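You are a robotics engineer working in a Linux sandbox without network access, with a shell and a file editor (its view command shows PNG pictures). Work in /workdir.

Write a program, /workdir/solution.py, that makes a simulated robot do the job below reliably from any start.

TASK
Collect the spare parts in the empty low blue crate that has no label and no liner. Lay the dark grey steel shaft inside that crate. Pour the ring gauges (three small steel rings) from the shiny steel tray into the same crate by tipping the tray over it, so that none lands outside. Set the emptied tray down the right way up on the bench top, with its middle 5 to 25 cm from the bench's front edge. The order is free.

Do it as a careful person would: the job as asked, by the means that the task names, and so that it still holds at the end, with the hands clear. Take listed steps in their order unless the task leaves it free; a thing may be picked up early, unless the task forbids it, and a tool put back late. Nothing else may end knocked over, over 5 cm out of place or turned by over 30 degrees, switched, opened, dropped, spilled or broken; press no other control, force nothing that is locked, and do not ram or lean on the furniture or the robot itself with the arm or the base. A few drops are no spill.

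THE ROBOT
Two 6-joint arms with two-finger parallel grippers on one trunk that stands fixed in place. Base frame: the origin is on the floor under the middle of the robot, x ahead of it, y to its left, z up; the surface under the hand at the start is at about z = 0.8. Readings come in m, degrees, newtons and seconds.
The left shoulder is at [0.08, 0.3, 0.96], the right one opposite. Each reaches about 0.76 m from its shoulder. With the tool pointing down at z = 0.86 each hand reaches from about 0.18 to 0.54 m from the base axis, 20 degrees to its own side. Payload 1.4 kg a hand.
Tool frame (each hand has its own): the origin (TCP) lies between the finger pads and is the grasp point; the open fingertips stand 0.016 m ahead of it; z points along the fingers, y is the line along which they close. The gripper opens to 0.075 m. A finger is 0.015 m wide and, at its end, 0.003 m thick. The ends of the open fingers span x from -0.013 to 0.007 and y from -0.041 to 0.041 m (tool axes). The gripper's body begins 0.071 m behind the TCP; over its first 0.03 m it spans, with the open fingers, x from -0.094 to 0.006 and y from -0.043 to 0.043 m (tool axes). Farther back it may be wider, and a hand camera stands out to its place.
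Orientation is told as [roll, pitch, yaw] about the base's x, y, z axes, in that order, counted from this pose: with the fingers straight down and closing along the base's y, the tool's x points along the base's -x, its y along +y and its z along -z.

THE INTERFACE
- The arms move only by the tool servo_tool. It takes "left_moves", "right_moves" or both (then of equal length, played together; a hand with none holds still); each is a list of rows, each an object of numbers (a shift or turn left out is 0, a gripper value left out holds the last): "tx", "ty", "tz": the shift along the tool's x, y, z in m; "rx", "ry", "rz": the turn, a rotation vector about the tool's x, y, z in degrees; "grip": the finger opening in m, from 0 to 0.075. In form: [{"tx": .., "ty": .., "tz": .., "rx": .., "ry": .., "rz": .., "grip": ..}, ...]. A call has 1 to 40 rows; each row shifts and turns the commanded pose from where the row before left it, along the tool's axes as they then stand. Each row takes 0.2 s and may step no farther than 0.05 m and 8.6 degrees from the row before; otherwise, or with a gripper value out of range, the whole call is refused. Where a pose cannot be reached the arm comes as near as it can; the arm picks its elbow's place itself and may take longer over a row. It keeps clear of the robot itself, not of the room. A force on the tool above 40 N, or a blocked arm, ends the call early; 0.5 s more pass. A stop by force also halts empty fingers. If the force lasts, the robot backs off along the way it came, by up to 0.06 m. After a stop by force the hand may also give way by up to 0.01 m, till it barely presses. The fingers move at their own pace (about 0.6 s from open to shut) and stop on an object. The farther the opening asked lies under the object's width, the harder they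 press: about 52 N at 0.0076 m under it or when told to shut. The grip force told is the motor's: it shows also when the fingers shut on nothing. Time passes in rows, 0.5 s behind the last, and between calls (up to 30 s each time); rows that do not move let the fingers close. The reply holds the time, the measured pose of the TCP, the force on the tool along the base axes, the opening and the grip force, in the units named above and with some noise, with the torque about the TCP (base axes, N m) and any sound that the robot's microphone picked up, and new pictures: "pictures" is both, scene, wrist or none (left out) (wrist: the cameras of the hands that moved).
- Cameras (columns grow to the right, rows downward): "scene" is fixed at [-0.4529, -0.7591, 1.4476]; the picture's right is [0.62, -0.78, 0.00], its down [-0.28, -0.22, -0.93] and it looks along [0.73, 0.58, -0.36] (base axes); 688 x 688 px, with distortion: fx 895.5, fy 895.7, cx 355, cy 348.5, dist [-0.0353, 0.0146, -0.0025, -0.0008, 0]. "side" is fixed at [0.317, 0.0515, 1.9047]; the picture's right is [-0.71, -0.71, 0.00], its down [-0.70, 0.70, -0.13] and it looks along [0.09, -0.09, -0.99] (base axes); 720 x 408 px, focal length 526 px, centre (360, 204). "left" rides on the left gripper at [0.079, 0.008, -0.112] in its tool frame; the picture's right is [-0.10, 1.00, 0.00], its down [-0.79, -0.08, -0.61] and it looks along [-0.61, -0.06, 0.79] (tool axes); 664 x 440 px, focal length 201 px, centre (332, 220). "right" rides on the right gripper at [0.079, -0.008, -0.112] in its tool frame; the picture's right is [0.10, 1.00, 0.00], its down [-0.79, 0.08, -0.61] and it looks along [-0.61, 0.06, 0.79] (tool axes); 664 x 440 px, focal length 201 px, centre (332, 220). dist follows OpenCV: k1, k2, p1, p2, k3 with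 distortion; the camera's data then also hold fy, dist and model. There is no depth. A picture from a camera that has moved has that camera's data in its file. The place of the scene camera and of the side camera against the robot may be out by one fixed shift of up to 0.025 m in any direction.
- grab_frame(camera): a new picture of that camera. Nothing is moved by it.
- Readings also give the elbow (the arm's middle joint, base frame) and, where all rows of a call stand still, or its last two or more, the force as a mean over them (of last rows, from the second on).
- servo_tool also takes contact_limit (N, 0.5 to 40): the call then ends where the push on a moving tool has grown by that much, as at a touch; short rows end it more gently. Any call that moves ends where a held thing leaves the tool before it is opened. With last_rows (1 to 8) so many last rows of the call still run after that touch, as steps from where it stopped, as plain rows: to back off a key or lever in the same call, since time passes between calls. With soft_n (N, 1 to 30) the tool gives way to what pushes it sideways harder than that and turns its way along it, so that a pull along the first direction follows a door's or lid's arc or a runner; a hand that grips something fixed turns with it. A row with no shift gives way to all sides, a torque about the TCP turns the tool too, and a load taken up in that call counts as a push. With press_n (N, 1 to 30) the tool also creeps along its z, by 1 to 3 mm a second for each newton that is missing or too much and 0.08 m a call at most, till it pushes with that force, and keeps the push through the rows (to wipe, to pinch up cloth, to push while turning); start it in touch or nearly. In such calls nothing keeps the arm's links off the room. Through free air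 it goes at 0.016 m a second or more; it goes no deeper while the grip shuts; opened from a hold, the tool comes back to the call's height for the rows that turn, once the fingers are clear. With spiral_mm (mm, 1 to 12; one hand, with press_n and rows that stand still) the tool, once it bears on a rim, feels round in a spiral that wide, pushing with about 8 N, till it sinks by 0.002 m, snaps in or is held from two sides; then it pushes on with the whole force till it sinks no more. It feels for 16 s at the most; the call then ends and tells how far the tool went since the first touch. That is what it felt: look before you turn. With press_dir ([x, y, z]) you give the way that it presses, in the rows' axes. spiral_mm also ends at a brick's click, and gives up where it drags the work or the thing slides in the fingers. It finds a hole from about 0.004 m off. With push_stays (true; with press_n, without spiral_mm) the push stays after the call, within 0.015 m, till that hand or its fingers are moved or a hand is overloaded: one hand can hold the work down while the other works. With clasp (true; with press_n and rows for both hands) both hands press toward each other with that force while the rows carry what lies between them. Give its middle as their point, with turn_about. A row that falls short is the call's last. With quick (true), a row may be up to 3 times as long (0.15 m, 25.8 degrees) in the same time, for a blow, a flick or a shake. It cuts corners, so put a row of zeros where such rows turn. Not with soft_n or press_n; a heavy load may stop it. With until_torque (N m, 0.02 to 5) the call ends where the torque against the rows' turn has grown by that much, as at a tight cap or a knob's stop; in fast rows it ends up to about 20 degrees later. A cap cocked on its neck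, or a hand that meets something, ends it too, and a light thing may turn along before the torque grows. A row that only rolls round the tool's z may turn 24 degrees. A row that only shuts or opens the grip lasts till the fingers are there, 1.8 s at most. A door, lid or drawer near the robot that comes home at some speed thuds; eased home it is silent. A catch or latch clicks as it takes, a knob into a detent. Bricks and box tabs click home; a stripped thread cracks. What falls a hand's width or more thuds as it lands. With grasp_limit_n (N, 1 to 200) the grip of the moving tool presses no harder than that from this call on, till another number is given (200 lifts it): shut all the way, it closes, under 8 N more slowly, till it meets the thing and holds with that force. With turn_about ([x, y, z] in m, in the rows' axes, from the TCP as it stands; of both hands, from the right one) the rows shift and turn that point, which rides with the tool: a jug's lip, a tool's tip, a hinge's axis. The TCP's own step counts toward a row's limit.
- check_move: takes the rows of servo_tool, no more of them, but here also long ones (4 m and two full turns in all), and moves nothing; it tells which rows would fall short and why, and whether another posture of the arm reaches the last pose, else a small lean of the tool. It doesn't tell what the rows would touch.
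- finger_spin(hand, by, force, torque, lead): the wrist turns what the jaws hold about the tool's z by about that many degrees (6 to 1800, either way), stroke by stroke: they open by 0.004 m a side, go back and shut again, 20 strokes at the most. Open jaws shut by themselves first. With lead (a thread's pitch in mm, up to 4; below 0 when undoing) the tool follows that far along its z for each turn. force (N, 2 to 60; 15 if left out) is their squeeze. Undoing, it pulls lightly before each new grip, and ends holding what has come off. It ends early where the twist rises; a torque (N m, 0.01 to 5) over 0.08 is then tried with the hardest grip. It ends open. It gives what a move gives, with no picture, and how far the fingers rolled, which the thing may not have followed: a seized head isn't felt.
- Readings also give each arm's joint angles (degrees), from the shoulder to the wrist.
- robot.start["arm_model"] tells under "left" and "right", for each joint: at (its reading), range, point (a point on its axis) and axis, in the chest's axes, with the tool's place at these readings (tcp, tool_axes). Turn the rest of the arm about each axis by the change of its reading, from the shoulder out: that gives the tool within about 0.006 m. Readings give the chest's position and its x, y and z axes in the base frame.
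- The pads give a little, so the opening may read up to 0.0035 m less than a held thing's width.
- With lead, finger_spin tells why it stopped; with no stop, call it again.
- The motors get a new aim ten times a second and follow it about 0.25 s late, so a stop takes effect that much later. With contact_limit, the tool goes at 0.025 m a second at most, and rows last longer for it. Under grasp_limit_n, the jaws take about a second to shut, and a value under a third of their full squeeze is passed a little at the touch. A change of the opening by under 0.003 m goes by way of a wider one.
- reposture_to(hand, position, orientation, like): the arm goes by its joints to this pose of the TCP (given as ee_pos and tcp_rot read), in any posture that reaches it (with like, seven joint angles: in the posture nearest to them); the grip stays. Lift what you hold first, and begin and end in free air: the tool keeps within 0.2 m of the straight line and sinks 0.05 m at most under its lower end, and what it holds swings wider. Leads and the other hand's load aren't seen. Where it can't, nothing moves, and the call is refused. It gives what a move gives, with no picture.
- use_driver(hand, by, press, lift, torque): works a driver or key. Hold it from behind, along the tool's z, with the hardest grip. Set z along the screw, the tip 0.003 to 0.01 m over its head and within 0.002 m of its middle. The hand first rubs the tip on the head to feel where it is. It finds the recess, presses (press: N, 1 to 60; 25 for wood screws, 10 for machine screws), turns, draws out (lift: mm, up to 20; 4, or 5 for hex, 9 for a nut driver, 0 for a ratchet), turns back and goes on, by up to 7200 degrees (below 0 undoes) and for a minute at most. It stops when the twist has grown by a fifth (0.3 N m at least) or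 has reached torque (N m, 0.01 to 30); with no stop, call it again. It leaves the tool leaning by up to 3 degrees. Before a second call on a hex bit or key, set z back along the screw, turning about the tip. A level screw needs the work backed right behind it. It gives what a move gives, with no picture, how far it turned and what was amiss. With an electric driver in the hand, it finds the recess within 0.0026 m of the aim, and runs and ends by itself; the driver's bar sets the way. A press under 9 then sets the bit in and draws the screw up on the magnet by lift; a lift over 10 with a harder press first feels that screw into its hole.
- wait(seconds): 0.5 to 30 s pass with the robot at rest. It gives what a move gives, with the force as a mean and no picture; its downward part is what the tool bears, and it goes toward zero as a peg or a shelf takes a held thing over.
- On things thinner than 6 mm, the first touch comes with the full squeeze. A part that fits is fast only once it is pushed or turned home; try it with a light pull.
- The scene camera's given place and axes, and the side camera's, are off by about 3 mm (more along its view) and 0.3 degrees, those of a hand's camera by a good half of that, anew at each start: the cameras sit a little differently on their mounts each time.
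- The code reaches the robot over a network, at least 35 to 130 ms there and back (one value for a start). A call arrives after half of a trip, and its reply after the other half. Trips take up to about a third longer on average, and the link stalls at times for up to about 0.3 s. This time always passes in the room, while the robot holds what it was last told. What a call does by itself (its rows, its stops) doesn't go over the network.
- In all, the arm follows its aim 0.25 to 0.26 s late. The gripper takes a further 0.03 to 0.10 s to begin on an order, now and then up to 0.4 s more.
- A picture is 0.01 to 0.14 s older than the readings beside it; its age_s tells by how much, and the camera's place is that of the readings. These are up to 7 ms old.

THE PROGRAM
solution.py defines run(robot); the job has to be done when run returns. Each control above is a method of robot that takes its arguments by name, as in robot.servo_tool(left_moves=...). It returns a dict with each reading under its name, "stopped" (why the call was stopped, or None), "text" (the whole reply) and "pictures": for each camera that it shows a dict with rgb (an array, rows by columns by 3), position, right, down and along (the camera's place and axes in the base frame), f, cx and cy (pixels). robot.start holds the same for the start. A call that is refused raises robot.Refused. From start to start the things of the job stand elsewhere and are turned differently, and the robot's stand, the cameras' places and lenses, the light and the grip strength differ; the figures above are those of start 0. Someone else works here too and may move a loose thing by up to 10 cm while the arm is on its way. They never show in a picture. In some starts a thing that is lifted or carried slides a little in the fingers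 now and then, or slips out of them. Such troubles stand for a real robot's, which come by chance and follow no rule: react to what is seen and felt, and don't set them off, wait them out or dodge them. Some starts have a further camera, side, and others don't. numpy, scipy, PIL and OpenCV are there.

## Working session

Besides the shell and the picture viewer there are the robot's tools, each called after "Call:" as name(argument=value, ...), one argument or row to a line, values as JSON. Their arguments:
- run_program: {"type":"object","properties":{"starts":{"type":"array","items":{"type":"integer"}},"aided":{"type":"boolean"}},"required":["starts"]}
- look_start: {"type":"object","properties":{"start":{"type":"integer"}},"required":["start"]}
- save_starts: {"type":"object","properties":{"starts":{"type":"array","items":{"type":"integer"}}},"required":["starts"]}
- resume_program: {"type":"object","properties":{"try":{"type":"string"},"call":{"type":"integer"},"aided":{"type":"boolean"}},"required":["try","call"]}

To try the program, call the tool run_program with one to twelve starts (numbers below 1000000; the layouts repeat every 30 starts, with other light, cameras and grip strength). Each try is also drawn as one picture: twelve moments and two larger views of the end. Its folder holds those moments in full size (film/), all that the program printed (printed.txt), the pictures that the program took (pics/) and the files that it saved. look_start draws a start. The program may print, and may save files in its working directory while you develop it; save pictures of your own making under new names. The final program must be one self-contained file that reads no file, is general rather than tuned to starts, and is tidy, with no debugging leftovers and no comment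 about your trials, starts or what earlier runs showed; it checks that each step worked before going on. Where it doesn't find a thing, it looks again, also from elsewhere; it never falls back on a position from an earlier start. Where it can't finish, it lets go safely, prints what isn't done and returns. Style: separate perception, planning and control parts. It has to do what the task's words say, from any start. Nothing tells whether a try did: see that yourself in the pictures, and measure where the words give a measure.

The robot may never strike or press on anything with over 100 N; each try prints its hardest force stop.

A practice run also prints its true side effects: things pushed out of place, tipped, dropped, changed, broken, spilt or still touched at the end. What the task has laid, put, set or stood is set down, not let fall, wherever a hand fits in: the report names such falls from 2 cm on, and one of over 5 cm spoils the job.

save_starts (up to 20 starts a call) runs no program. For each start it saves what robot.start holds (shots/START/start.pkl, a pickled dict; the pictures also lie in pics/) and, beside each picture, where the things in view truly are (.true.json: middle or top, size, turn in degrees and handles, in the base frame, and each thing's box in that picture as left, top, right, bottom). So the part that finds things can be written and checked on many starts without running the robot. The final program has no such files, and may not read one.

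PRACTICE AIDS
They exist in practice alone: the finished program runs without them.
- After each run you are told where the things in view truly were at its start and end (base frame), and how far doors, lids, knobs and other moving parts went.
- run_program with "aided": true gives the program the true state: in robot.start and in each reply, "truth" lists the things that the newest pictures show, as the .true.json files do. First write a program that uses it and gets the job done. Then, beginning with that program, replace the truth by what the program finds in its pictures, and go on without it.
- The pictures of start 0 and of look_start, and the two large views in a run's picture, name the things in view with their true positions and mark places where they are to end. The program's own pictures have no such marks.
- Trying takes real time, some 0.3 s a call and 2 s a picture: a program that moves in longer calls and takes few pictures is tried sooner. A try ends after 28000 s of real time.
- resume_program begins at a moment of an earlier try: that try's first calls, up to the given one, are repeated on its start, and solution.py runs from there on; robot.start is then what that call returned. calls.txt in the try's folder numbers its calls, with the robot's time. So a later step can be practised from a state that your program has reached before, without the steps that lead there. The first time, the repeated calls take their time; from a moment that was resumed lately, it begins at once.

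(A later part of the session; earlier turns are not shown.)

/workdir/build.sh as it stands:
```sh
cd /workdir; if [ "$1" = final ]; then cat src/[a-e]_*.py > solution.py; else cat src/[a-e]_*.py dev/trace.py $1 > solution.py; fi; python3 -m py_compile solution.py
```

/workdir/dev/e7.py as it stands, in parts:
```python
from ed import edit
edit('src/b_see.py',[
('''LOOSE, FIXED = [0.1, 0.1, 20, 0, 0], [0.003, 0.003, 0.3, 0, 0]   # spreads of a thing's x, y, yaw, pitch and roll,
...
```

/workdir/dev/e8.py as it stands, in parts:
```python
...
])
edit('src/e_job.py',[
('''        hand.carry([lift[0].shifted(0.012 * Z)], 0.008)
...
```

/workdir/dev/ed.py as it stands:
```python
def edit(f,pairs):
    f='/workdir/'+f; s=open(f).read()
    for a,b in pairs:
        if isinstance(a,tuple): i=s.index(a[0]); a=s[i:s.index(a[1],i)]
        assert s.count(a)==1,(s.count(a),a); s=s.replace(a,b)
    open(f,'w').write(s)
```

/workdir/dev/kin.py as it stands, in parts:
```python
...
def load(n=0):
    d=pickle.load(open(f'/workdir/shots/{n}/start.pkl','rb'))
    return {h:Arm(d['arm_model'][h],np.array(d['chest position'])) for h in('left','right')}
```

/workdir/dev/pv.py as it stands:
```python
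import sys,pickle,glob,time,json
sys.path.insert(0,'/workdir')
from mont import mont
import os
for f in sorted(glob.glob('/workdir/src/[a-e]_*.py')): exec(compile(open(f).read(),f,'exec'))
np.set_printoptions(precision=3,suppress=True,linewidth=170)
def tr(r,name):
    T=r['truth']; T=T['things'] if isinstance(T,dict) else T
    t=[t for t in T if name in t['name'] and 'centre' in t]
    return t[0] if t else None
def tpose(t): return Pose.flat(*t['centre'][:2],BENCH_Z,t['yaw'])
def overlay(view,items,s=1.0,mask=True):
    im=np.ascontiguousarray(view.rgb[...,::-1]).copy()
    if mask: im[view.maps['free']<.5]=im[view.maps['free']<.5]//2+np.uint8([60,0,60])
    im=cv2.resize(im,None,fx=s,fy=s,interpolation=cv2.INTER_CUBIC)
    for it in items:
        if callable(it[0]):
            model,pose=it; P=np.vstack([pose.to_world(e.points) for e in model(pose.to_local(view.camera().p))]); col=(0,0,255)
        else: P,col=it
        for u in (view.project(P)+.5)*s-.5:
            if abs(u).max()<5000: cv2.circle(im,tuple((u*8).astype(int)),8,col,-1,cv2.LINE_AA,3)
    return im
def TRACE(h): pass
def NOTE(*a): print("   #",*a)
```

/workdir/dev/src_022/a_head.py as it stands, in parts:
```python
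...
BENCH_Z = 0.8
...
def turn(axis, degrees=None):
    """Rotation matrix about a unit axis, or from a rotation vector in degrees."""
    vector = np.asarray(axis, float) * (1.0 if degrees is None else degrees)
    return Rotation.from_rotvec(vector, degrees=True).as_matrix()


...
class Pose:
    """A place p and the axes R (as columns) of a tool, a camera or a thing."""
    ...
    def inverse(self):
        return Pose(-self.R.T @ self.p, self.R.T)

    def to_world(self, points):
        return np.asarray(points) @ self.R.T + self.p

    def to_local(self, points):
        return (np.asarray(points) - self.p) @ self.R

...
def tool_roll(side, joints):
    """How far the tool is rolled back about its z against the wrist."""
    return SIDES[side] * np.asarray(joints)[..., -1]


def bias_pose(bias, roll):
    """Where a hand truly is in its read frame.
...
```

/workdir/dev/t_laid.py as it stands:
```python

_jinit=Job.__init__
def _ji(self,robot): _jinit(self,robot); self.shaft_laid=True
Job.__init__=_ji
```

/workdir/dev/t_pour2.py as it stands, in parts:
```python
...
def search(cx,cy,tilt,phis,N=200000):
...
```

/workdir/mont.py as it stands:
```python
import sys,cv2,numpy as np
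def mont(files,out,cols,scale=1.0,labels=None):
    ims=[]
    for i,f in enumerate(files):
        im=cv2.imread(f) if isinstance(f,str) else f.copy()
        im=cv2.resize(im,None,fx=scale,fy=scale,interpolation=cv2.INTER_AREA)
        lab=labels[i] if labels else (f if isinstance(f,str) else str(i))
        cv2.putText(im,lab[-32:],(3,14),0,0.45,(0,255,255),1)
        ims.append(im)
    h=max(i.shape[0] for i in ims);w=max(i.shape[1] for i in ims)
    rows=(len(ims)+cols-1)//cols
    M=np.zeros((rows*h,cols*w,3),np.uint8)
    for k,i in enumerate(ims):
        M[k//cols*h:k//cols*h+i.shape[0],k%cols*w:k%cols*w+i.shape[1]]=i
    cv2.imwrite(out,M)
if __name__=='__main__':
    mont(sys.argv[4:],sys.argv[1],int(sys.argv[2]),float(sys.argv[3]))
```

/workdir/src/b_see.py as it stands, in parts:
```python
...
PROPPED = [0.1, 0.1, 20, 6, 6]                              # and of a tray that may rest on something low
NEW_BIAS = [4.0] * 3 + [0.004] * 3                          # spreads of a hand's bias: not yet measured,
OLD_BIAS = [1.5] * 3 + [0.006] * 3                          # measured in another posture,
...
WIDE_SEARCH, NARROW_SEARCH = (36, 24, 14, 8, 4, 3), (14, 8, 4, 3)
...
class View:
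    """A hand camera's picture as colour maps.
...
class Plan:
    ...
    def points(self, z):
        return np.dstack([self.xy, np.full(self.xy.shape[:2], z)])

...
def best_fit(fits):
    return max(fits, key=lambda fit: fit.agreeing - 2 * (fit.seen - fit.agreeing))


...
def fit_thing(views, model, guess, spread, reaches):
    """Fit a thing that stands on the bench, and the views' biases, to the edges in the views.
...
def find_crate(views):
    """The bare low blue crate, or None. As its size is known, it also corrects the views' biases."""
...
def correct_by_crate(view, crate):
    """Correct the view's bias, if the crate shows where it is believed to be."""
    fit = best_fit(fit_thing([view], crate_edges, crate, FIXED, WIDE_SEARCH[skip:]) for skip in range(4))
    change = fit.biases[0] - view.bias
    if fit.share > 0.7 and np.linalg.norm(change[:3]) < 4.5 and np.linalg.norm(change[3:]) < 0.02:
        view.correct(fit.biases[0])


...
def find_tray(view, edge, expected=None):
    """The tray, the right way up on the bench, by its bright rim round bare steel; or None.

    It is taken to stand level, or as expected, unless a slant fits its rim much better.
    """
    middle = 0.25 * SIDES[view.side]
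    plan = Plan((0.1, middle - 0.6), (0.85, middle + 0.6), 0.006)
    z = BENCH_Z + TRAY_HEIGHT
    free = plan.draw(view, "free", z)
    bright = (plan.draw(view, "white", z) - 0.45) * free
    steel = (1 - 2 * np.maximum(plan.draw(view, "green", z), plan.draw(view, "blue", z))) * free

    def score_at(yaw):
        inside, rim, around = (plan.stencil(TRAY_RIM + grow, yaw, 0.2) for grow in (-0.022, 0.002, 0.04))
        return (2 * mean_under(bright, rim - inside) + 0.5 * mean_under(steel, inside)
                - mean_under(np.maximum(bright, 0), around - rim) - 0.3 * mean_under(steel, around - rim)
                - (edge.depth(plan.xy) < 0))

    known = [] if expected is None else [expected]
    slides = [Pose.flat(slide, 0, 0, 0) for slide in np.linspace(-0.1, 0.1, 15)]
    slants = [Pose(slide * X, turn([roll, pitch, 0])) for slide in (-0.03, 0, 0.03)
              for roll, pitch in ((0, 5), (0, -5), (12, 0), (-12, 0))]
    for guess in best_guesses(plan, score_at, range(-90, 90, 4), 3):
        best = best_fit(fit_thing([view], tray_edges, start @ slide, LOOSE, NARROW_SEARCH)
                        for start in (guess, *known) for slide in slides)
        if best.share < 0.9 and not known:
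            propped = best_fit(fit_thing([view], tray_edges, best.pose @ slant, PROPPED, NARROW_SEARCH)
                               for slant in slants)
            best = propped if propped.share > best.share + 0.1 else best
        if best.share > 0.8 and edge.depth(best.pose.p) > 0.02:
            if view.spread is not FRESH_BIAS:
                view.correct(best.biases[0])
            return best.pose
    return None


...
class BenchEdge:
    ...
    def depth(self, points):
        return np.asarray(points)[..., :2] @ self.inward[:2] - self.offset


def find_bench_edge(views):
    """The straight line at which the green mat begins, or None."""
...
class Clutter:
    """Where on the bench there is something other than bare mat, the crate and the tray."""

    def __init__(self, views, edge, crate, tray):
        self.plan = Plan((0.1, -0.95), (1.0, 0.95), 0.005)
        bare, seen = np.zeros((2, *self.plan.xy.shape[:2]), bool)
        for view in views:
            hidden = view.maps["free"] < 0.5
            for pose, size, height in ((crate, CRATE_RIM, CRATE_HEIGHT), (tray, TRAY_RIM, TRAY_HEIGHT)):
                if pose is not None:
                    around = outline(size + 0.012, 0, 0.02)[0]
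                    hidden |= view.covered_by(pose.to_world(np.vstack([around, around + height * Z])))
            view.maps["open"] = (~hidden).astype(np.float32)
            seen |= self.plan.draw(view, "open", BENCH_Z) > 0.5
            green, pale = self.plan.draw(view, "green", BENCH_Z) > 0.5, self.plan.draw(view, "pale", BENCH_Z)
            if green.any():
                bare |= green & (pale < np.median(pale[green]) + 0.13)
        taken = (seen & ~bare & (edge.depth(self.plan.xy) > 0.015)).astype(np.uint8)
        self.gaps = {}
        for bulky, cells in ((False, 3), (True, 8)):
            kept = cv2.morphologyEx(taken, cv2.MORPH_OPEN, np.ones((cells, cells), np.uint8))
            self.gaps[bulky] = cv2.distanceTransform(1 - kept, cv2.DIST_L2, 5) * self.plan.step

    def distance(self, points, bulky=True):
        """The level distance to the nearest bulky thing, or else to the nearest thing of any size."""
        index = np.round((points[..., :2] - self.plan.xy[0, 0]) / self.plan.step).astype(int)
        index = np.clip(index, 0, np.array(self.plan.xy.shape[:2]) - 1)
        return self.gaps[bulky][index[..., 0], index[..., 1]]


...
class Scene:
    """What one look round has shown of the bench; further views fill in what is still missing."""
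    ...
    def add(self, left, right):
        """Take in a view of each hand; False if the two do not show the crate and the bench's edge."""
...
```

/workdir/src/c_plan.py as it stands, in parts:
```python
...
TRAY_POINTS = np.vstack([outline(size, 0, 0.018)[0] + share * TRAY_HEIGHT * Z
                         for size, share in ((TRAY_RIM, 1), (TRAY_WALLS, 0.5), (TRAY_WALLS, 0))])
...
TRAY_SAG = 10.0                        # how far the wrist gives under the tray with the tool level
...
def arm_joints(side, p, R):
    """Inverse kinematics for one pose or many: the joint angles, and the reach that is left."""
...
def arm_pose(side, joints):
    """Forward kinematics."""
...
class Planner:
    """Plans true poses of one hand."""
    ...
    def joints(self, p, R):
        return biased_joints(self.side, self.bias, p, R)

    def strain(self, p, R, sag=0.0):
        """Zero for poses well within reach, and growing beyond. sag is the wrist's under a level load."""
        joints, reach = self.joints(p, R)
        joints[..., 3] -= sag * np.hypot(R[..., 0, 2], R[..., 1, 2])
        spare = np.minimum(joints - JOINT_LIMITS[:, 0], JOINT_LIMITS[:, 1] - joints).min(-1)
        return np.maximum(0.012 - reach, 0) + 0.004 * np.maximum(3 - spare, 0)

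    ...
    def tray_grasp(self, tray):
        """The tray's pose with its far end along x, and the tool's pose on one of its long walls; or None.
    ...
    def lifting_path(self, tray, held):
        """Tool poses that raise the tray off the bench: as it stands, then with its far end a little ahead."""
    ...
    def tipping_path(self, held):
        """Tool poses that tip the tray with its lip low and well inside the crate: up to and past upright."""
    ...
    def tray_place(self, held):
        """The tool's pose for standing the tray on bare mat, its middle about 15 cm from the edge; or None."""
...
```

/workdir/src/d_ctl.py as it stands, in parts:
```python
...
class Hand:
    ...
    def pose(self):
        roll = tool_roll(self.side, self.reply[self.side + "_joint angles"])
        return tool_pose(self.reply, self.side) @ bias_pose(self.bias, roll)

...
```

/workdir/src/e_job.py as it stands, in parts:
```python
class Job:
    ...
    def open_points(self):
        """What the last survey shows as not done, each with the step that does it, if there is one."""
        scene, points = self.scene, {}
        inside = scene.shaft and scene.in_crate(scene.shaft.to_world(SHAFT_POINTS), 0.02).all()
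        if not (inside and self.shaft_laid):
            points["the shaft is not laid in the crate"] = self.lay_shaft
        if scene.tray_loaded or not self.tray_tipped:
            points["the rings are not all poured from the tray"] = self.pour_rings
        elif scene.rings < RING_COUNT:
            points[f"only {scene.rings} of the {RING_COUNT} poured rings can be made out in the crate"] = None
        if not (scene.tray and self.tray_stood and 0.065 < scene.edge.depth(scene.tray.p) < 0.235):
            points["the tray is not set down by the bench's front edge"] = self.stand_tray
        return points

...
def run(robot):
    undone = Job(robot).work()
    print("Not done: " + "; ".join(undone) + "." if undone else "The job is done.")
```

View /workdir/v/a.png

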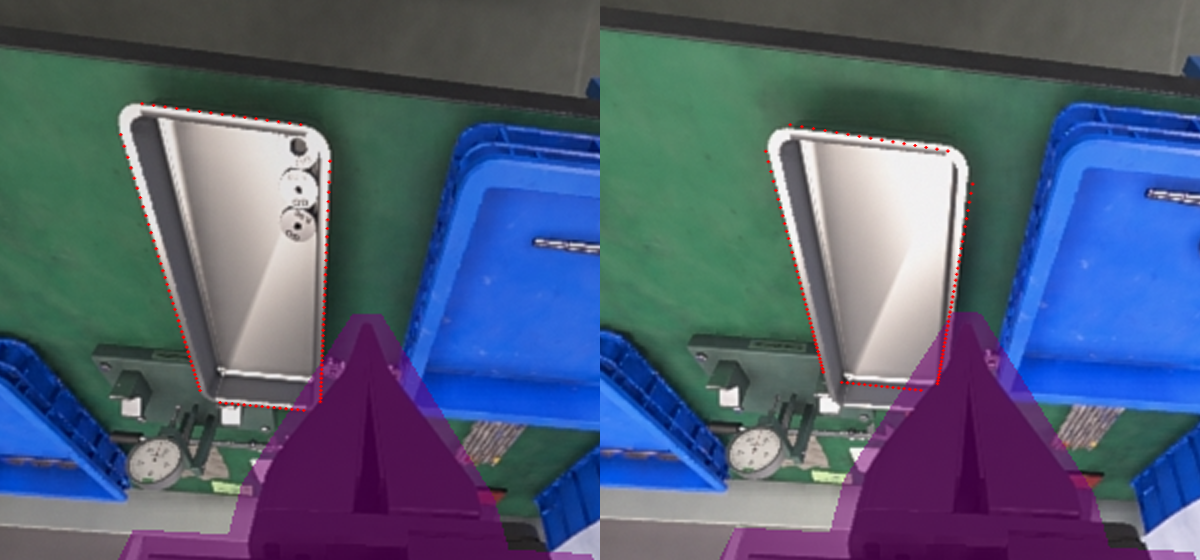

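```bash
cd /workdir/dev; cat > e9.py <<'EOF'
from ed import edit
edit('src/b_see.py',[
('''    It is taken to stand level, or as expected, unless a slant fits its rim much better.
''','''    It is taken to stand level, or as expected, unless its rim fits much better with the far side propped up.
'''),
('''    slants = [Pose(slide * X, turn([roll, pitch, 0])) for slide in (-0.03, 0, 0.03)
              for roll, pitch in ((0, 5), (0, -5), (12, 0), (-12, 0))]
''','''    slants = [turn(np.cross(edge.inward, Z), angle) for angle in (4, 10)]
'''),
('''            propped = best_fit(fit_thing([view], tray_edges, best.pose @ slant, PROPPED, NARROW_SEARCH)
                               for slant in slants)
''','''            starts = [Pose(best.pose.p, slant @ best.pose.R) @ slide for slant in slants for slide in slides[5:10]]
            propped = best_fit(fit_thing([view], tray_edges, start, PROPPED, NARROW_SEARCH) for start in starts)
'''),
('''        taken = (seen & ~bare & (edge.depth(self.plan.xy) > 0.015)).astype(np.uint8)
        self.gaps = {}
        for bulky, cells in ((False, 3), (True, 8)):
            kept = cv2.morphologyEx(taken, cv2.MORPH_OPEN, np.ones((cells, cells), np.uint8))
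''','''        taken = seen & ~bare & (edge.depth(self.plan.xy) > 0.015)
        under_raised_side = tray is not None and tray.to_local(self.plan.points(BENCH_Z))[..., 2] < -0.012
        self.gaps = {}
        for bulky, marked, cells in ((False, taken | (under_raised_side & ~seen), 3), (True, taken, 8)):
            kept = cv2.morphologyEx(marked.astype(np.uint8), cv2.MORPH_OPEN, np.ones((cells, cells), np.uint8))
'''),
('''    """Where on the bench there is something other than bare mat, the crate and the tray."""
''','''    """Where on the bench there is something other than bare mat, the crate and the tray.

    What props the tray up cannot be seen; it is taken to be low and to fill the room under the raised side.
    """
'''),
])
edit('src/e_job.py',[
('''        if not (scene.tray and self.tray_stood and 0.065 < scene.edge.depth(scene.tray.p) < 0.235):
            points["the tray is not set down by the bench's front edge"] = self.stand_tray
''','''        flat = scene.tray and scene.tray.p[2] < BENCH_Z + 0.006
        if not (flat and self.tray_stood and 0.065 < scene.edge.depth(scene.tray.p) < 0.235):
            points["the tray is not set down flat by the bench's front edge"] = self.stand_tray
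'''),
])
EOF
python3 e9.py; cat > s46.py <<'EOF'
# all surveys of the logged runs through Scene.add: report trays found propped, or not found
from pv import *
from multiprocessing import Pool
cv2.setNumThreads(1)
def one(run):
    L=pickle.load(open(run+'/log.pkl','rb')); out=[]
    for i,it in enumerate(L):
        if it[0]=='right' and it[3]=='survey' and L[i-1][0]=='left':
            V=[View(x[2],x[0],np.zeros(6),NEW_BIAS) for x in (L[i-1],it)]
            c=find_crate(V)
            if c is None: out.append(f'{i}:NOCRATE'); continue
            t=find_tray(V[1],find_bench_edge(V))
            out.append(f'{i}:None' if t is None else '.' if t.p[2]<.8001 else f"{i}:{t.p.round(3)}{Rotation.from_matrix(t.R).as_euler('ZYX',degrees=True).round(1)}")
    return run[14:]+' '+' '.join(out)
if __name__=='__main__':
    runs=[d for a in sys.argv[1:] for d in sorted(glob.glob('/workdir/runs/'+a)) if os.path.exists(d+'/log.pkl')]
    for o in Pool(os.cpu_count()).imap(one,runs): print(o,flush=True)
EOF
time PYTHONPATH=.:$PYTHONPATH python3 s46.py '026*' '023*' '01[5-9]*' '02[01]*'
```

```text
026_start180 1:[ 0.484 -0.313  0.812][-1.2 -4.5  0.5] 10:[ 0.506 -0.282  0.816][-0.6 -6.   0.5]
023_start170 . . . . 17:[ 0.53  -0.398  0.816][-3.1 -5.2 -2.5] 20:[ 0.53  -0.398  0.816][-3.1 -5.1 -2.4] 23:[ 0.53  -0.398  0.816][-3.  -5.2 -2.5] 26:[ 0.531 -0.398  0.817][-3.  -5.3 -2.7] .
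023_start171 . . .
023_start172 . . .
023_start173 . . .
023_start174 . . .
023_start175 . . .
023_start176 . . .
023_start177 . . . . .
023_start178 . . .
023_start179 . . .
023_start180 . . . 11:[ 0.484 -0.317  0.813][-1.8 -4.6  0.6] 14:[ 0.484 -0.318  0.812][-1.8 -4.6  0.3] 17:[ 0.484 -0.317  0.813][-1.7 -4.7  0.5] 20:[ 0.484 -0.317  0.813][-1.8 -4.6  0.6] 23:[ 0.484 -0.317  0.812][-1.9 -4.4  0.9] 26:[ 0.484 -0.317  0.812][-1.7 -4.6  0.4] 29:[ 0.484 -0.317  0.812][-1.8 -4.6  0.5]
023_start29 . . .
015_start120 . . . .
015_start123 . . .
015_start126 . . .
015_start132 . . .
015_start133 . . . .
015_start134 . . .
015_start135 . . .
015_start138 . . .
016_start124 . . . .
016_start125 . . . . 18:None . . 30:None . . 42:None .
016_start127 . . . .
016_start128 . . . .
016_start129 . . . .
017_start150 . . .
017_start153 . . .
017_start155 . . .
017_start159 . . .
017_start163 . . .
017_start164 . . . . 18:None .
017_start167 . . .
017_start168 . . .
018_start151 . . . .
018_start152 . . .
018_start154 . . . .
018_start156 . . .
018_start157 . . .
018_start158 . . .
019_start160 . . . . . .
019_start161 . . . .
019_start162 . . . .
019_start165 . . . .
019_start166 . . 9:None
021_start121 . . .
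real	6m47.918s
user	13m20.027s
sys	0m4.156s
```

```bash
cd /workdir; sh build.sh dev/t_laid.py
```

```text
(no output)
```

Call:
resume_program(
  try="023_start180",
  call=70,
)

```text
start 180: the program ran to its end; ended at 209 s after 52 calls; force stops 0; side effects: none; picture: runs/027_start180/film.png
truly, at the start (base frame, m): dark steel shaft middle [0.445, 0.324, 0.805], turned -1.0 degrees; empty low crate top [0.475, 0.05, 0.814], turned 0.0 degrees; steel wash tray middle [0.47, -0.27, 0.822], turned 0.0 degrees; empty low crate middle [0.475, 0.05, 0.837], turned 0.0 degrees; 12 mm GO ring gauge middle [0.378, -0.27, 0.809], turned -90.0 degrees; 6 mm GO ring gauge middle [0.47, -0.27, 0.809], turned -90.0 degrees; 5 mm GO ring gauge middle [0.424, -0.27, 0.809], turned -90.0 degrees; front of the inspection bench top [0.465, -0.5, 0.8], turned -90.0 degrees; 8 mm GO ring gauge middle [0.635, -0.235, 0.805], turned -103.0 degrees; left bench drawer middle [0.493, 0.23, 0.652], slid to 0.0 (shut 0.0, open 0.34); steel shaft middle [0.665, 0.35, 0.819], turned -90.0 degrees; 10 mm GO ring gauge middle [0.635, -0.155, 0.805], turned -78.0 degrees; steel shaft middle [0.675, 0.352, 0.819], turned -90.0 degrees; steel shaft middle [0.686, 0.35, 0.819], turned -90.0 degrees; steel shaft middle [0.696, 0.348, 0.819], turned -90.0 degrees; steel shaft middle [0.706, 0.351, 0.819], turned -90.0 degrees
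truly, at the end (base frame, m): dark steel shaft middle [0.396, 0.061, 0.819], turned -91.0 degrees; empty low crate top [0.475, 0.05, 0.814], turned 0.0 degrees; steel wash tray middle [0.44, -0.615, 0.822], turned -90.0 degrees; empty low crate middle [0.475, 0.05, 0.837], turned 0.0 degrees; 12 mm GO ring gauge middle [0.442, 0.067, 0.819], turned -75.0 degrees; 6 mm GO ring gauge middle [0.443, 0.034, 0.819], turned -124.0 degrees; 5 mm GO ring gauge middle [0.491, 0.081, 0.819], turned -48.0 degrees; front of the inspection bench top [0.465, -0.5, 0.8], turned -90.0 degrees; 8 mm GO ring gauge middle [0.635, -0.235, 0.805], turned -103.0 degrees; 10 mm GO ring gauge middle [0.635, -0.155, 0.805], turned -78.0 degrees; left bench drawer middle [0.493, 0.23, 0.652], slid to 0.0 (shut 0.0, open 0.34); steel shaft middle [0.665, 0.35, 0.819], turned -90.0 degrees; dial arm middle [0.688, -0.434, 0.925], turned to -0.0 degrees (shut 0.0, open 100.0)
truly, parts that move: left bench drawer slides from 0 (shut) to 340 (open) mm: 0 at the start, 0 to 0 on the way, 0 at the end; dial plunger slides from 0 (shut) to 8 (open) mm: -0 at the start, -0 to -0 on the way, -0 at the end; dial arm turns from 0 (shut) to 100 (open) degrees: -0 at the start, -0 to -0 on the way, -0 at the end; lid of the gauge case turns from 0 (shut) to 105 (open) degrees: -0 at the start, -0 to -0 on the way, -0 at the end; sliding jaw of the caliper slides from 0 (shut) to 130 (open) mm: 20 at the start, 20 to 20 on the way, 20 at the end
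The job is done.
```

```bash
cd /workdir/dev; cat > s47.py <<'EOF'
from pv import *
L=pickle.load(open('../runs/023_start170/log.pkl','rb'))
sc=Scene(); V=[View(x[2],x[0],np.zeros(6),NEW_BIAS) for x in L[16:18]]; sc.add(*V)
print(sc.tray.p, sc.tray_loaded)
P=Planner('right',V[1].bias,sc)
tray,g=P.tray_grasp(sc.tray); held=g.inverse()@tray
print(P.joints(g.p,g.R), g.p, g.R[:,2])
for p in P.lifting_path(tray,held): print(P.joints(p.p,p.R))
r,po=P.tipping_path(held); print([round(float(P.strain(p.p,p.R,TRAY_SAG)),3) for p in r+po],[(p@held).to_world([-.155,0,.045]).round(2) for p in po])
pl=P.tray_place(held); print((pl@held).p,(pl@held).yaw,P.joints(pl.p,pl.R))
v=View(L[18][2],'right',V[1].bias,OLD_BIAS); correct_by_crate(v,sc.crate); t=find_tray(v,sc.edge,tray); print(L[18][3],t and t.p)
im=np.dstack([np.clip(sc.clutter.gaps[False]*3000,0,255),np.clip(sc.clutter.gaps[True]*3000,0,255),np.zeros_like(sc.clutter.gaps[True])]).astype(np.uint8)
for q in (pl@held).to_world(TRAY_POINTS): im[int((q[0]-.1)/.005),int((q[1]+.95)/.005)]=(0,0,255)
cv2.imwrite('/workdir/v/a.png',np.vstack([cv2.resize(im[::-1,::-1],(1328,629),interpolation=0),np.hstack([overlay(V[1],[(tray_edges,sc.tray)]),overlay(v,[(tray_edges,t)] if t else [])])]))
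EOF
PYTHONPATH=.:$PYTHONPATH python3 s47.py
```

```text
[ 0.53  -0.398  0.816] True
(array([-17.769,  56.156,  53.661,  66.804,  91.841, -14.316]), np.float64(0.030962060840777794)) [ 0.494 -0.458  0.84 ] [-0.052 -0.04  -0.998]
(array([-17.769,  55.666,  50.022,  70.934,  91.841, -14.316]), np.float64(0.025616179583697163))
(array([-18.833,  55.327,  43.175,  79.84 ,  89.832, -15.491]), np.float64(0.016904940461069495))
(array([-19.2  ,  49.96 ,  42.801,  79.809,  88.188, -15.727]), np.float64(0.016479641762021047))
(array([-20.127,  39.728,  51.873,  74.273,  86.109, -16.266]), np.float64(0.028273976066741036))
[0.0, 0.0, 0.0, 0.0, 0.0, 0.0, 0.0, 0.0, 0.0, 0.0] [array([0.57, 0.05, 0.9 ]), array([0.57, 0.05, 0.9 ]), array([0.57, 0.05, 0.9 ]), array([0.57, 0.05, 0.9 ]), array([0.57, 0.05, 0.95]), array([0.57, 0.05, 1.01]), array([0.57, 0.05, 1.06])]Traceback (most recent call last):
  File "/workdir/dev/s47.py", line 10, in <module>
    pl=P.tray_place(held); print((pl@held).p,(pl@held).yaw,P.joints(pl.p,pl.R))
                                  ~~^~~~~
TypeError: unsupported operand type(s) for @: 'NoneType' and 'Pose'
```

View /workdir/v/a.png

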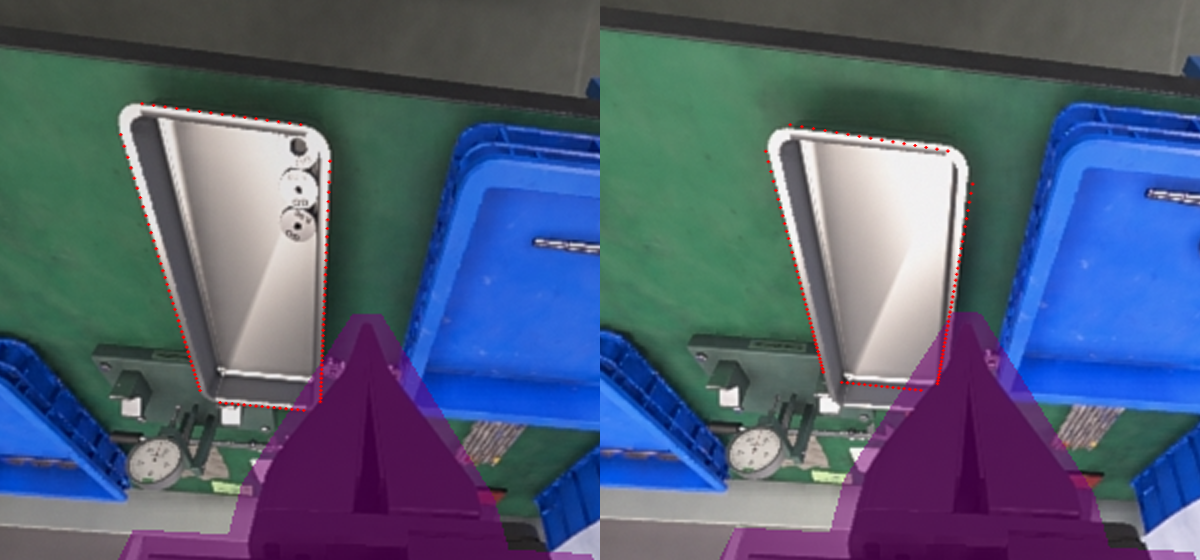

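```bash
cd /workdir/dev; cat > s48.py <<'EOF'
import glob,re,numpy as np
rows=[]
for f in sorted(glob.glob('../runs/01[3-9]*/trace.txt')+glob.glob('../runs/02[0-367]*/trace.txt')):
    bias={'l':0,'r':0}
    for x in open(f):
        m=re.search(r'bias \[array\(\[(.*?)\]\), array\(\[(.*?)\]\)',x)
        if m: bias={'l':float(m.group(1).split(',')[1]),'r':float(m.group(2).split(',')[1])}
        m=re.match(r't=(\S+) (.) p=\[(.*?)\] z=\[(.*?)\] lag=\[(.*?)\] F=\[(.*?)\] op=(\S+) q=\[(.*?)\]',x)
        if not m: continue
        q=[int(a) for a in m.group(8).split(',')]; lag=np.array(m.group(5).split(),float); F=np.array(m.group(6).split(','),float); p=np.array(m.group(3).split(),float)
        s=1 if m.group(2)=='l' else -1; a=np.radians(-s*q[0]); out=lag[0]*np.cos(a)+lag[1]*np.sin(a)
        rows.append((f[8:20],m.group(1),m.group(2),q,bias[m.group(2)],out,np.linalg.norm(F),float(m.group(7)),p.round(2)))
print('high wrist')
for r in sorted([r for r in rows if r[3][3]>=79 and (r[3][3]+r[4]>=83 or r[5]>6) and r[3][1]>25],key=lambda r:r[3][3]+r[4]): print(*r[:5],round(r[5]),round(r[6]),*r[7:])
print('high force')
for r in rows:
    if r[6]>19: print(*r[:5],round(r[5]),round(r[6]),*r[7:])
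EOF
python3 s48.py
```

```text
high wrist
023_start173 81.2 r [-10, 59, 55, 81, 92, -9] -5.0 8 12 0.0027 [ 0.44 -0.38  0.83]
013_start121 135.9 r [-19, 60, 51, 80, 93, -18] 0.2 6 9 0.0025 [ 0.44 -0.45  0.84]
013_start121 137.3 r [-20, 53, 54, 81, 92, -19] 0.2 7 6 0.0026 [ 0.44 -0.46  0.87]
016_start125 74.1 l [36, 50, 46, 83, 89, 114] -0.0 -1 9 0.0091 [ 0.42 -0.02  0.93]
016_start125 281.6 l [20, 35, 54, 83, 91, 17] 0.1 0 7 0.0 [0.43 0.16 1.  ]
016_start125 284.3 l [20, 35, 54, 83, 91, 17] 0.1 0 6 0.0 [0.43 0.16 1.  ]
016_start125 369.9 r [-33, 33, 77, 81, 80, 43] 2.2 0 3 0.0398 [ 0.37 -0.43  0.94]
016_start125 386.6 l [20, 35, 54, 83, 92, 18] 0.2 0 6 0.0 [0.43 0.15 1.  ]
017_start164 195.6 l [20, 33, 55, 81, 91, 25] 2.2 0 13 0.0 [0.44 0.15 1.  ]
017_start164 196.5 l [20, 33, 55, 81, 91, 25] 2.2 0 7 0.0 [0.44 0.15 1.  ]
023_start180 50.1 l [40, 44, 53, 83, 91, -53] 0.2 -2 4 0.0303 [0.41 0.06 0.94]
017_start150 60.8 l [40, 44, 54, 83, 92, -53] 0.3 0 10 0.03 [0.41 0.06 0.94]
015_start120 149.9 l [20, 35, 54, 83, 94, 19] 0.4 -2 11 0.0 [0.44 0.16 1.  ]
015_start120 152.8 l [20, 35, 54, 83, 94, 19] 0.4 -2 8 0.0 [0.44 0.16 1.  ]
018_start154 95.8 r [-17, 31, 80, 81, 94, -24] 2.4 -1 4 0.0399 [ 0.36 -0.42  0.93]
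016_start125 181.2 r [21, 32, 55, 81, 95, 22] 2.6 0 12 0.0002 [ 0.44 -0.16  1.01]
027_start180 203.9 r [-47, 38, 66, 83, 82, 43] 0.6 3 8 0.0399 [ 0.35 -0.53  0.94]
018_start152 105.8 r [-10, 65, 38, 84, 91, -8] -0.3 0 11 0.0398 [ 0.49 -0.38  0.84]
019_start161 133.6 r [-11, 57, 47, 82, 90, -10] 1.7 2 9 0.0026 [ 0.48 -0.38  0.87]
019_start162 59.4 l [42, 43, 54, 84, 89, -48] -0.3 3 12 0.0301 [0.39 0.04 0.94]
013_start131 67.4 r [-10, 51, 52, 82, 90, -9] 1.8 -1 12 0.0401 [ 0.46 -0.38  0.89]
013_start131 68.2 r [-10, 51, 52, 82, 90, -9] 1.8 -1 9 0.0401 [ 0.46 -0.38  0.89]
013_start131 97.5 r [-14, 53, 51, 82, 90, -12] 1.9 1 11 0.0401 [ 0.46 -0.4   0.89]
013_start131 98.3 r [-14, 53, 51, 82, 90, -12] 1.9 1 8 0.0401 [ 0.46 -0.4   0.89]
023_start177 42.5 l [42, 52, 45, 84, 91, -49] -0.1 0 11 0.0087 [0.42 0.03 0.92]
023_start177 53.3 l [42, 52, 44, 84, 91, -49] -0.1 2 10 0.0297 [0.42 0.03 0.92]
013_start121 71.4 r [-11, 50, 58, 84, 91, -12] 0.0 -1 8 0.0397 [ 0.44 -0.38  0.89]
013_start121 72.2 r [-11, 50, 58, 84, 91, -12] 0.0 -1 8 0.0397 [ 0.44 -0.38  0.89]
016_start125 84.5 l [36, 45, 51, 84, 88, 114] -0.0 5 9 0.03 [ 0.41 -0.01  0.95]
015_start120 57.5 l [40, 45, 51, 84, 92, -52] 0.1 -1 4 0.0302 [0.41 0.06 0.94]
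016_start128 77.0 l [41, 50, 46, 84, 87, -47] 0.1 -1 15 0.0086 [0.4  0.02 0.92]
016_start128 87.3 l [41, 51, 46, 84, 88, -47] 0.1 -1 5 0.0299 [0.4  0.03 0.91]
017_start155 44.6 l [36, 52, 43, 84, 88, 114] 0.1 -1 12 0.0092 [ 0.43 -0.03  0.92]
013_start121 128.3 r [-20, 50, 58, 84, 92, -19] 0.2 0 10 0.04 [ 0.41 -0.45  0.89]
013_start121 129.1 r [-20, 50, 58, 84, 92, -19] 0.2 0 7 0.04 [ 0.41 -0.45  0.89]
015_start138 54.0 l [40, 37, 65, 80, 84, -44] 4.2 1 4 0.0299 [0.37 0.05 0.94]
016_start125 266.4 r [-31, 33, 76, 82, 80, 44] 2.2 -2 3 0.0397 [ 0.38 -0.42  0.94]
017_start163 44.9 l [51, 50, 46, 85, 91, -38] -0.8 -1 15 0.0091 [ 0.36 -0.02  0.93]
017_start163 55.7 l [51, 52, 46, 85, 92, -39] -0.8 0 3 0.0299 [ 0.36 -0.02  0.92]
023_start173 40.7 l [44, 50, 46, 81, 90, -46] 3.2 -1 1 0.0093 [0.41 0.01 0.92]
023_start173 52.6 l [44, 49, 46, 81, 90, -46] 3.2 -1 7 0.0301 [0.41 0.01 0.93]
023_start177 89.4 r [-11, 40, 65, 83, 90, -14] 1.2 0 6 0.0 [ 0.42 -0.38  0.93]
015_start133 45.6 l [51, 50, 46, 84, 91, -39] 0.3 -1 11 0.0093 [ 0.36 -0.02  0.92]
015_start133 57.8 l [51, 49, 45, 84, 91, -39] 0.3 0 12 0.03 [ 0.36 -0.02  0.94]
017_start164 92.8 r [-18, 38, 66, 84, 90, -15] 0.3 3 7 0.0 [ 0.4  -0.42  0.94]
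017_start164 193.6 r [20, 33, 54, 84, 91, 21] 0.3 1 10 0.0 [ 0.43 -0.15  1.01]
017_start164 197.4 r [20, 33, 54, 84, 91, 21] 0.3 1 6 0.0 [ 0.43 -0.15  1.01]
013_start134 64.6 r [-18, 50, 58, 84, 91, -15] 0.4 0 11 0.04 [ 0.42 -0.44  0.89]
013_start134 65.5 r [-18, 50, 58, 84, 91, -15] 0.4 0 6 0.04 [ 0.42 -0.44  0.89]
023_start170 252.0 r [-20, 45, 50, 79, 90, -14] 5.4 0 11 0.0401 [ 0.46 -0.45  0.94]
016_start125 182.8 r [21, 33, 55, 82, 95, 22] 2.6 0 7 0.0002 [ 0.44 -0.15  1.01]
023_start180 147.4 r [-12, 32, 79, 84, 92, -8] 0.6 -1 5 0.0401 [ 0.36 -0.37  0.93]
018_start152 110.9 r [-10, 68, 36, 85, 91, -8] -0.3 1 9 0.0026 [ 0.49 -0.38  0.84]
019_start161 132.4 r [-11, 64, 39, 83, 91, -10] 1.7 4 10 0.0026 [ 0.49 -0.38  0.84]
023_start170 119.0 r [-16, 64, 39, 79, 92, -14] 5.7 3 33 0.0027 [ 0.49 -0.44  0.84]
023_start170 160.6 r [-16, 63, 38, 79, 91, -13] 5.7 16 9 0.0027 [ 0.5  -0.44  0.85]
023_start177 120.0 r [-11, 38, 68, 83, 91, -14] 1.7 0 4 0.0 [ 0.4  -0.38  0.93]
026_start180 208.5 r [-6, 40, 62, 84, 90, -6] 0.7 1 2 0.0399 [ 0.43 -0.34  0.94]
013_start122 60.4 l [29, 50, 42, 84, 81, 107] 0.8 0 2 0.0299 [0.46 0.   0.95]
013_start138 43.5 l [40, 41, 62, 82, 82, -45] 2.8 2 12 0.0086 [0.37 0.05 0.92]
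013_start138 53.9 l [40, 42, 63, 82, 81, -46] 2.8 0 7 0.0299 [0.36 0.06 0.92]
023_start170 85.9 r [-16, 67, 38, 79, 92, -14] 5.8 29 4 0.0022 [ 0.49 -0.44  0.82]
015_start123 58.2 l [38, 44, 51, 84, 87, -46] 0.9 0 6 0.03 [0.41 0.06 0.94]
017_start153 56.6 l [38, 45, 48, 84, 87, -46] 0.9 -1 1 0.0299 [0.41 0.05 0.95]
013_start121 85.9 r [-11, 40, 64, 85, 90, -13] 0.0 -1 3 0.0 [ 0.41 -0.38  0.93]
013_start121 99.4 r [-12, 50, 57, 85, 92, -14] 0.1 0 12 0.0403 [ 0.43 -0.39  0.89]
013_start121 100.2 r [-12, 50, 56, 85, 92, -14] 0.1 1 7 0.0403 [ 0.43 -0.39  0.89]
016_start128 88.5 l [41, 45, 51, 85, 88, -47] 0.1 0 5 0.0299 [0.39 0.04 0.94]
016_start125 179.3 l [20, 38, 49, 85, 92, 17] 0.2 -2 12 0.0 [0.44 0.15 1.  ]
016_start125 182.0 l [20, 38, 49, 85, 92, 17] 0.2 -1 7 0.0 [0.44 0.15 1.  ]
023_start170 226.5 r [-20, 47, 46, 80, 90, -14] 5.5 2 13 0.0399 [ 0.47 -0.46  0.94]
023_start180 224.2 r [-12, 32, 78, 85, 92, -9] 0.6 0 5 0.0399 [ 0.35 -0.37  0.94]
013_start138 212.7 r [-4, 30, 78, 82, 90, -3] 3.7 -1 3 0.0399 [ 0.38 -0.33  0.94]
019_start161 124.7 r [-11, 64, 41, 84, 90, -10] 1.7 2 10 0.0401 [ 0.48 -0.39  0.84]
013_start138 46.5 l [40, 41, 62, 83, 82, -45] 2.8 2 6 0.0086 [0.37 0.05 0.92]
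015_start120 151.9 r [20, 35, 51, 85, 92, 18] 0.8 -1 12 0.0 [ 0.44 -0.15  1.01]
015_start120 153.7 r [20, 35, 51, 85, 92, 18] 0.8 -1 7 0.0 [ 0.44 -0.15  1.01]
017_start159 41.0 l [51, 52, 43, 85, 91, -42] 0.8 1 8 0.0093 [ 0.36 -0.03  0.92]
017_start159 50.5 l [51, 51, 44, 85, 92, -42] 0.8 -1 9 0.0301 [ 0.36 -0.02  0.93]
017_start159 51.5 l [51, 48, 46, 85, 92, -42] 0.8 0 5 0.0301 [ 0.36 -0.02  0.94]
023_start170 78.0 r [-16, 66, 40, 80, 92, -13] 5.8 30 10 0.0399 [ 0.48 -0.44  0.82]
023_start170 79.0 r [-16, 66, 40, 80, 92, -13] 5.8 30 3 0.04 [ 0.48 -0.44  0.82]
023_start170 80.4 r [-16, 66, 40, 80, 92, -14] 5.8 30 6 0.0022 [ 0.48 -0.44  0.82]
017_start155 56.0 l [36, 49, 45, 86, 88, 114] 0.1 -1 8 0.0303 [ 0.42 -0.02  0.94]
019_start160 55.8 l [42, 47, 48, 85, 91, -50] 1.4 1 4 0.0299 [0.4  0.03 0.94]
018_start151 100.8 r [-3, 34, 75, 85, 94, -18] 1.5 -1 2 0.0399 [ 0.38 -0.34  0.94]
013_start138 55.0 l [40, 36, 66, 84, 81, -46] 2.8 1 4 0.0299 [0.35 0.07 0.94]
023_start173 53.4 l [44, 49, 42, 84, 90, -46] 3.2 -1 9 0.0301 [0.41 0.01 0.95]
013_start134 145.9 l [18, 40, 44, 86, 89, 24] 1.3 1 9 0.0002 [0.46 0.15 1.  ]
013_start134 149.2 l [18, 40, 44, 86, 89, 24] 1.3 1 2 0.0002 [0.46 0.15 1.  ]
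013_start134 150.1 l [18, 40, 44, 86, 89, 24] 1.3 1 1 0.0002 [0.46 0.15 1.  ]
013_start134 152.0 r [19, 43, 38, 87, 89, 21] 0.4 0 5 0.0003 [ 0.47 -0.14  1.01]
013_start134 167.2 l [18, 40, 44, 86, 89, 24] 1.4 0 10 0.0002 [0.46 0.15 1.  ]
013_start134 170.2 l [18, 40, 44, 86, 89, 24] 1.4 1 7 0.0002 [0.46 0.15 1.  ]
013_start134 169.4 r [19, 42, 41, 87, 89, 20] 0.5 -2 4 0.0003 [ 0.46 -0.15  1.  ]
013_start134 171.1 r [19, 42, 41, 87, 89, 20] 0.5 -1 5 0.0003 [ 0.46 -0.15  1.  ]
013_start134 148.1 r [19, 43, 38, 88, 89, 21] 0.4 2 8 0.0003 [ 0.47 -0.14  1.01]
013_start134 151.2 r [19, 43, 38, 88, 89, 21] 0.4 2 5 0.0003 [ 0.47 -0.14  1.01]
023_start170 167.8 r [-16, 43, 56, 83, 92, -14] 5.7 2 5 0.0356 [ 0.44 -0.42  0.94]
023_start170 95.2 r [-16, 44, 54, 83, 92, -14] 5.8 9 4 0.0357 [ 0.44 -0.43  0.93]
high force
013_start122 105.9 r [32, 51, 46, 17, 88, 2] 0.5 -13 21 0.0026 [0.63 0.07 1.01]
013_start131 117.4 r [23, 40, 48, 58, 89, -1] 1.9 -11 20 0.0028 [ 0.54 -0.08  1.01]
015_start123 100.7 r [32, 45, 44, 43, 91, -2] 0.5 -17 20 0.0029 [0.57 0.01 1.01]
015_start126 101.6 r [32, 44, 43, 62, 94, 2] -0.3 -13 19 0.0028 [ 0.51 -0.02  1.  ]
016_start124 140.4 r [34, 48, 40, 44, 87, -1] 3.0 -15 20 0.0032 [0.56 0.05 1.01]
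016_start129 136.8 r [24, 45, 39, 63, 89, 2] -0.2 -13 19 0.0026 [ 0.55 -0.08  1.  ]
018_start151 157.9 r [30, 43, 42, 41, 88, -2] 1.4 -11 20 0.0028 [0.58 0.01 1.05]
018_start154 146.8 r [30, 48, 39, 43, 86, -1] 2.9 -13 20 0.0026 [0.58 0.02 1.02]
018_start156 129.6 r [32, 44, 45, 50, 93, 0] -0.2 -16 19 0.0031 [ 0.55 -0.    1.  ]
023_start170 119.0 r [-16, 64, 39, 79, 92, -14] 5.7 3 33 0.0027 [ 0.49 -0.44  0.84]
023_start175 87.3 r [25, 40, 50, 57, 92, 4] -0.9 -15 19 0.0028 [ 0.54 -0.08  1.  ]
023_start178 105.3 r [26, 45, 41, 45, 88, 2] -0.2 -13 19 0.0028 [ 0.6  -0.03  1.03]
026_start180 167.2 r [30, 46, 44, 42, 89, 0] 0.7 -16 19 0.0031 [0.57 0.01 1.01]
027_start180 161.2 r [31, 43, 44, 59, 89, 0] 0.6 -12 19 0.0029 [ 0.52 -0.02  1.01]
```

```bash
cd /workdir/dev; cat > s49.py <<'EOF'
from pv import *
b=np.array([0.8,5.3,-1.2,.003,0,-.001])
for tag,q in (('free',(61.6,43.9,77.8)),('slight',(62.2,43.5,79.1)),('stall',(63,40.4,79.4)),('stall',(63.7,40,79.2)),('stall',(65,36.4,78.4)),('stall',(66.3,32.1,78.2)),('slight',(67.4,29.6,75.9)),('free',(68.6,25.1,73.2)),('stall',(66,40,80)),('lag9',(44,54,83)),('lag2',(43,56,83)),('lag2',(47,46,80)),('home',(47.8,60.4,76.5))):
    j=np.array([-15.8,*q,92.1,-12.8]); T=arm_pose('right',j)@bias_pose(b,tool_roll('right',j))
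    t,reach=arm_joints('right',T.p,T.R); print(tag,q,'true',t[1:4].round(1),round(reach,4),'read reach',round(arm_joints('right',arm_pose('right',j).p,arm_pose('right',j).R)[1],4))
EOF
PYTHONPATH=.:$PYTHONPATH python3 s49.py
```

```text
free (61.6, 43.9, 77.8) true [74.1 20.5 94. ] 0.0009 read reach 0.0177
slight (62.2, 43.5, 79.1) true [75.1 19.4 95.7] 0.0006 read reach 0.0173
stall (63, 40.4, 79.4) true [77.1 13.8 97.3] -0.003 read reach 0.0139
stall (63.7, 40, 79.2) true [77.5 13.8 96.9] -0.0035 read reach 0.0135
stall (65, 36.4, 78.4) true [77.  13.8 94.4] -0.0073 read reach 0.01
stall (66.3, 32.1, 78.2) true [76.1 13.8 92. ] -0.0111 read reach 0.0066
slight (67.4, 29.6, 75.9) true [75.9 13.8 88.6] -0.0132 read reach 0.0049
free (68.6, 25.1, 73.2) true [74.7 13.8 83.8] -0.0161 read reach 0.0025
stall (66, 40, 80) true [79.9 13.8 97.7] -0.0033 read reach 0.0135
lag9 (44, 54, 83) true [50.8 42.9 92.6] 0.0166 read reach 0.0315
lag2 (43, 56, 83) true [49.5 45.7 92.1] 0.02 read reach 0.0347
lag2 (47, 46, 80) true [56.9 28.  93.3] 0.004 read reach 0.0203
home (47.8, 60.4, 76.5) true [53.9 50.7 85.4] 0.0266 read reach 0.0421
```

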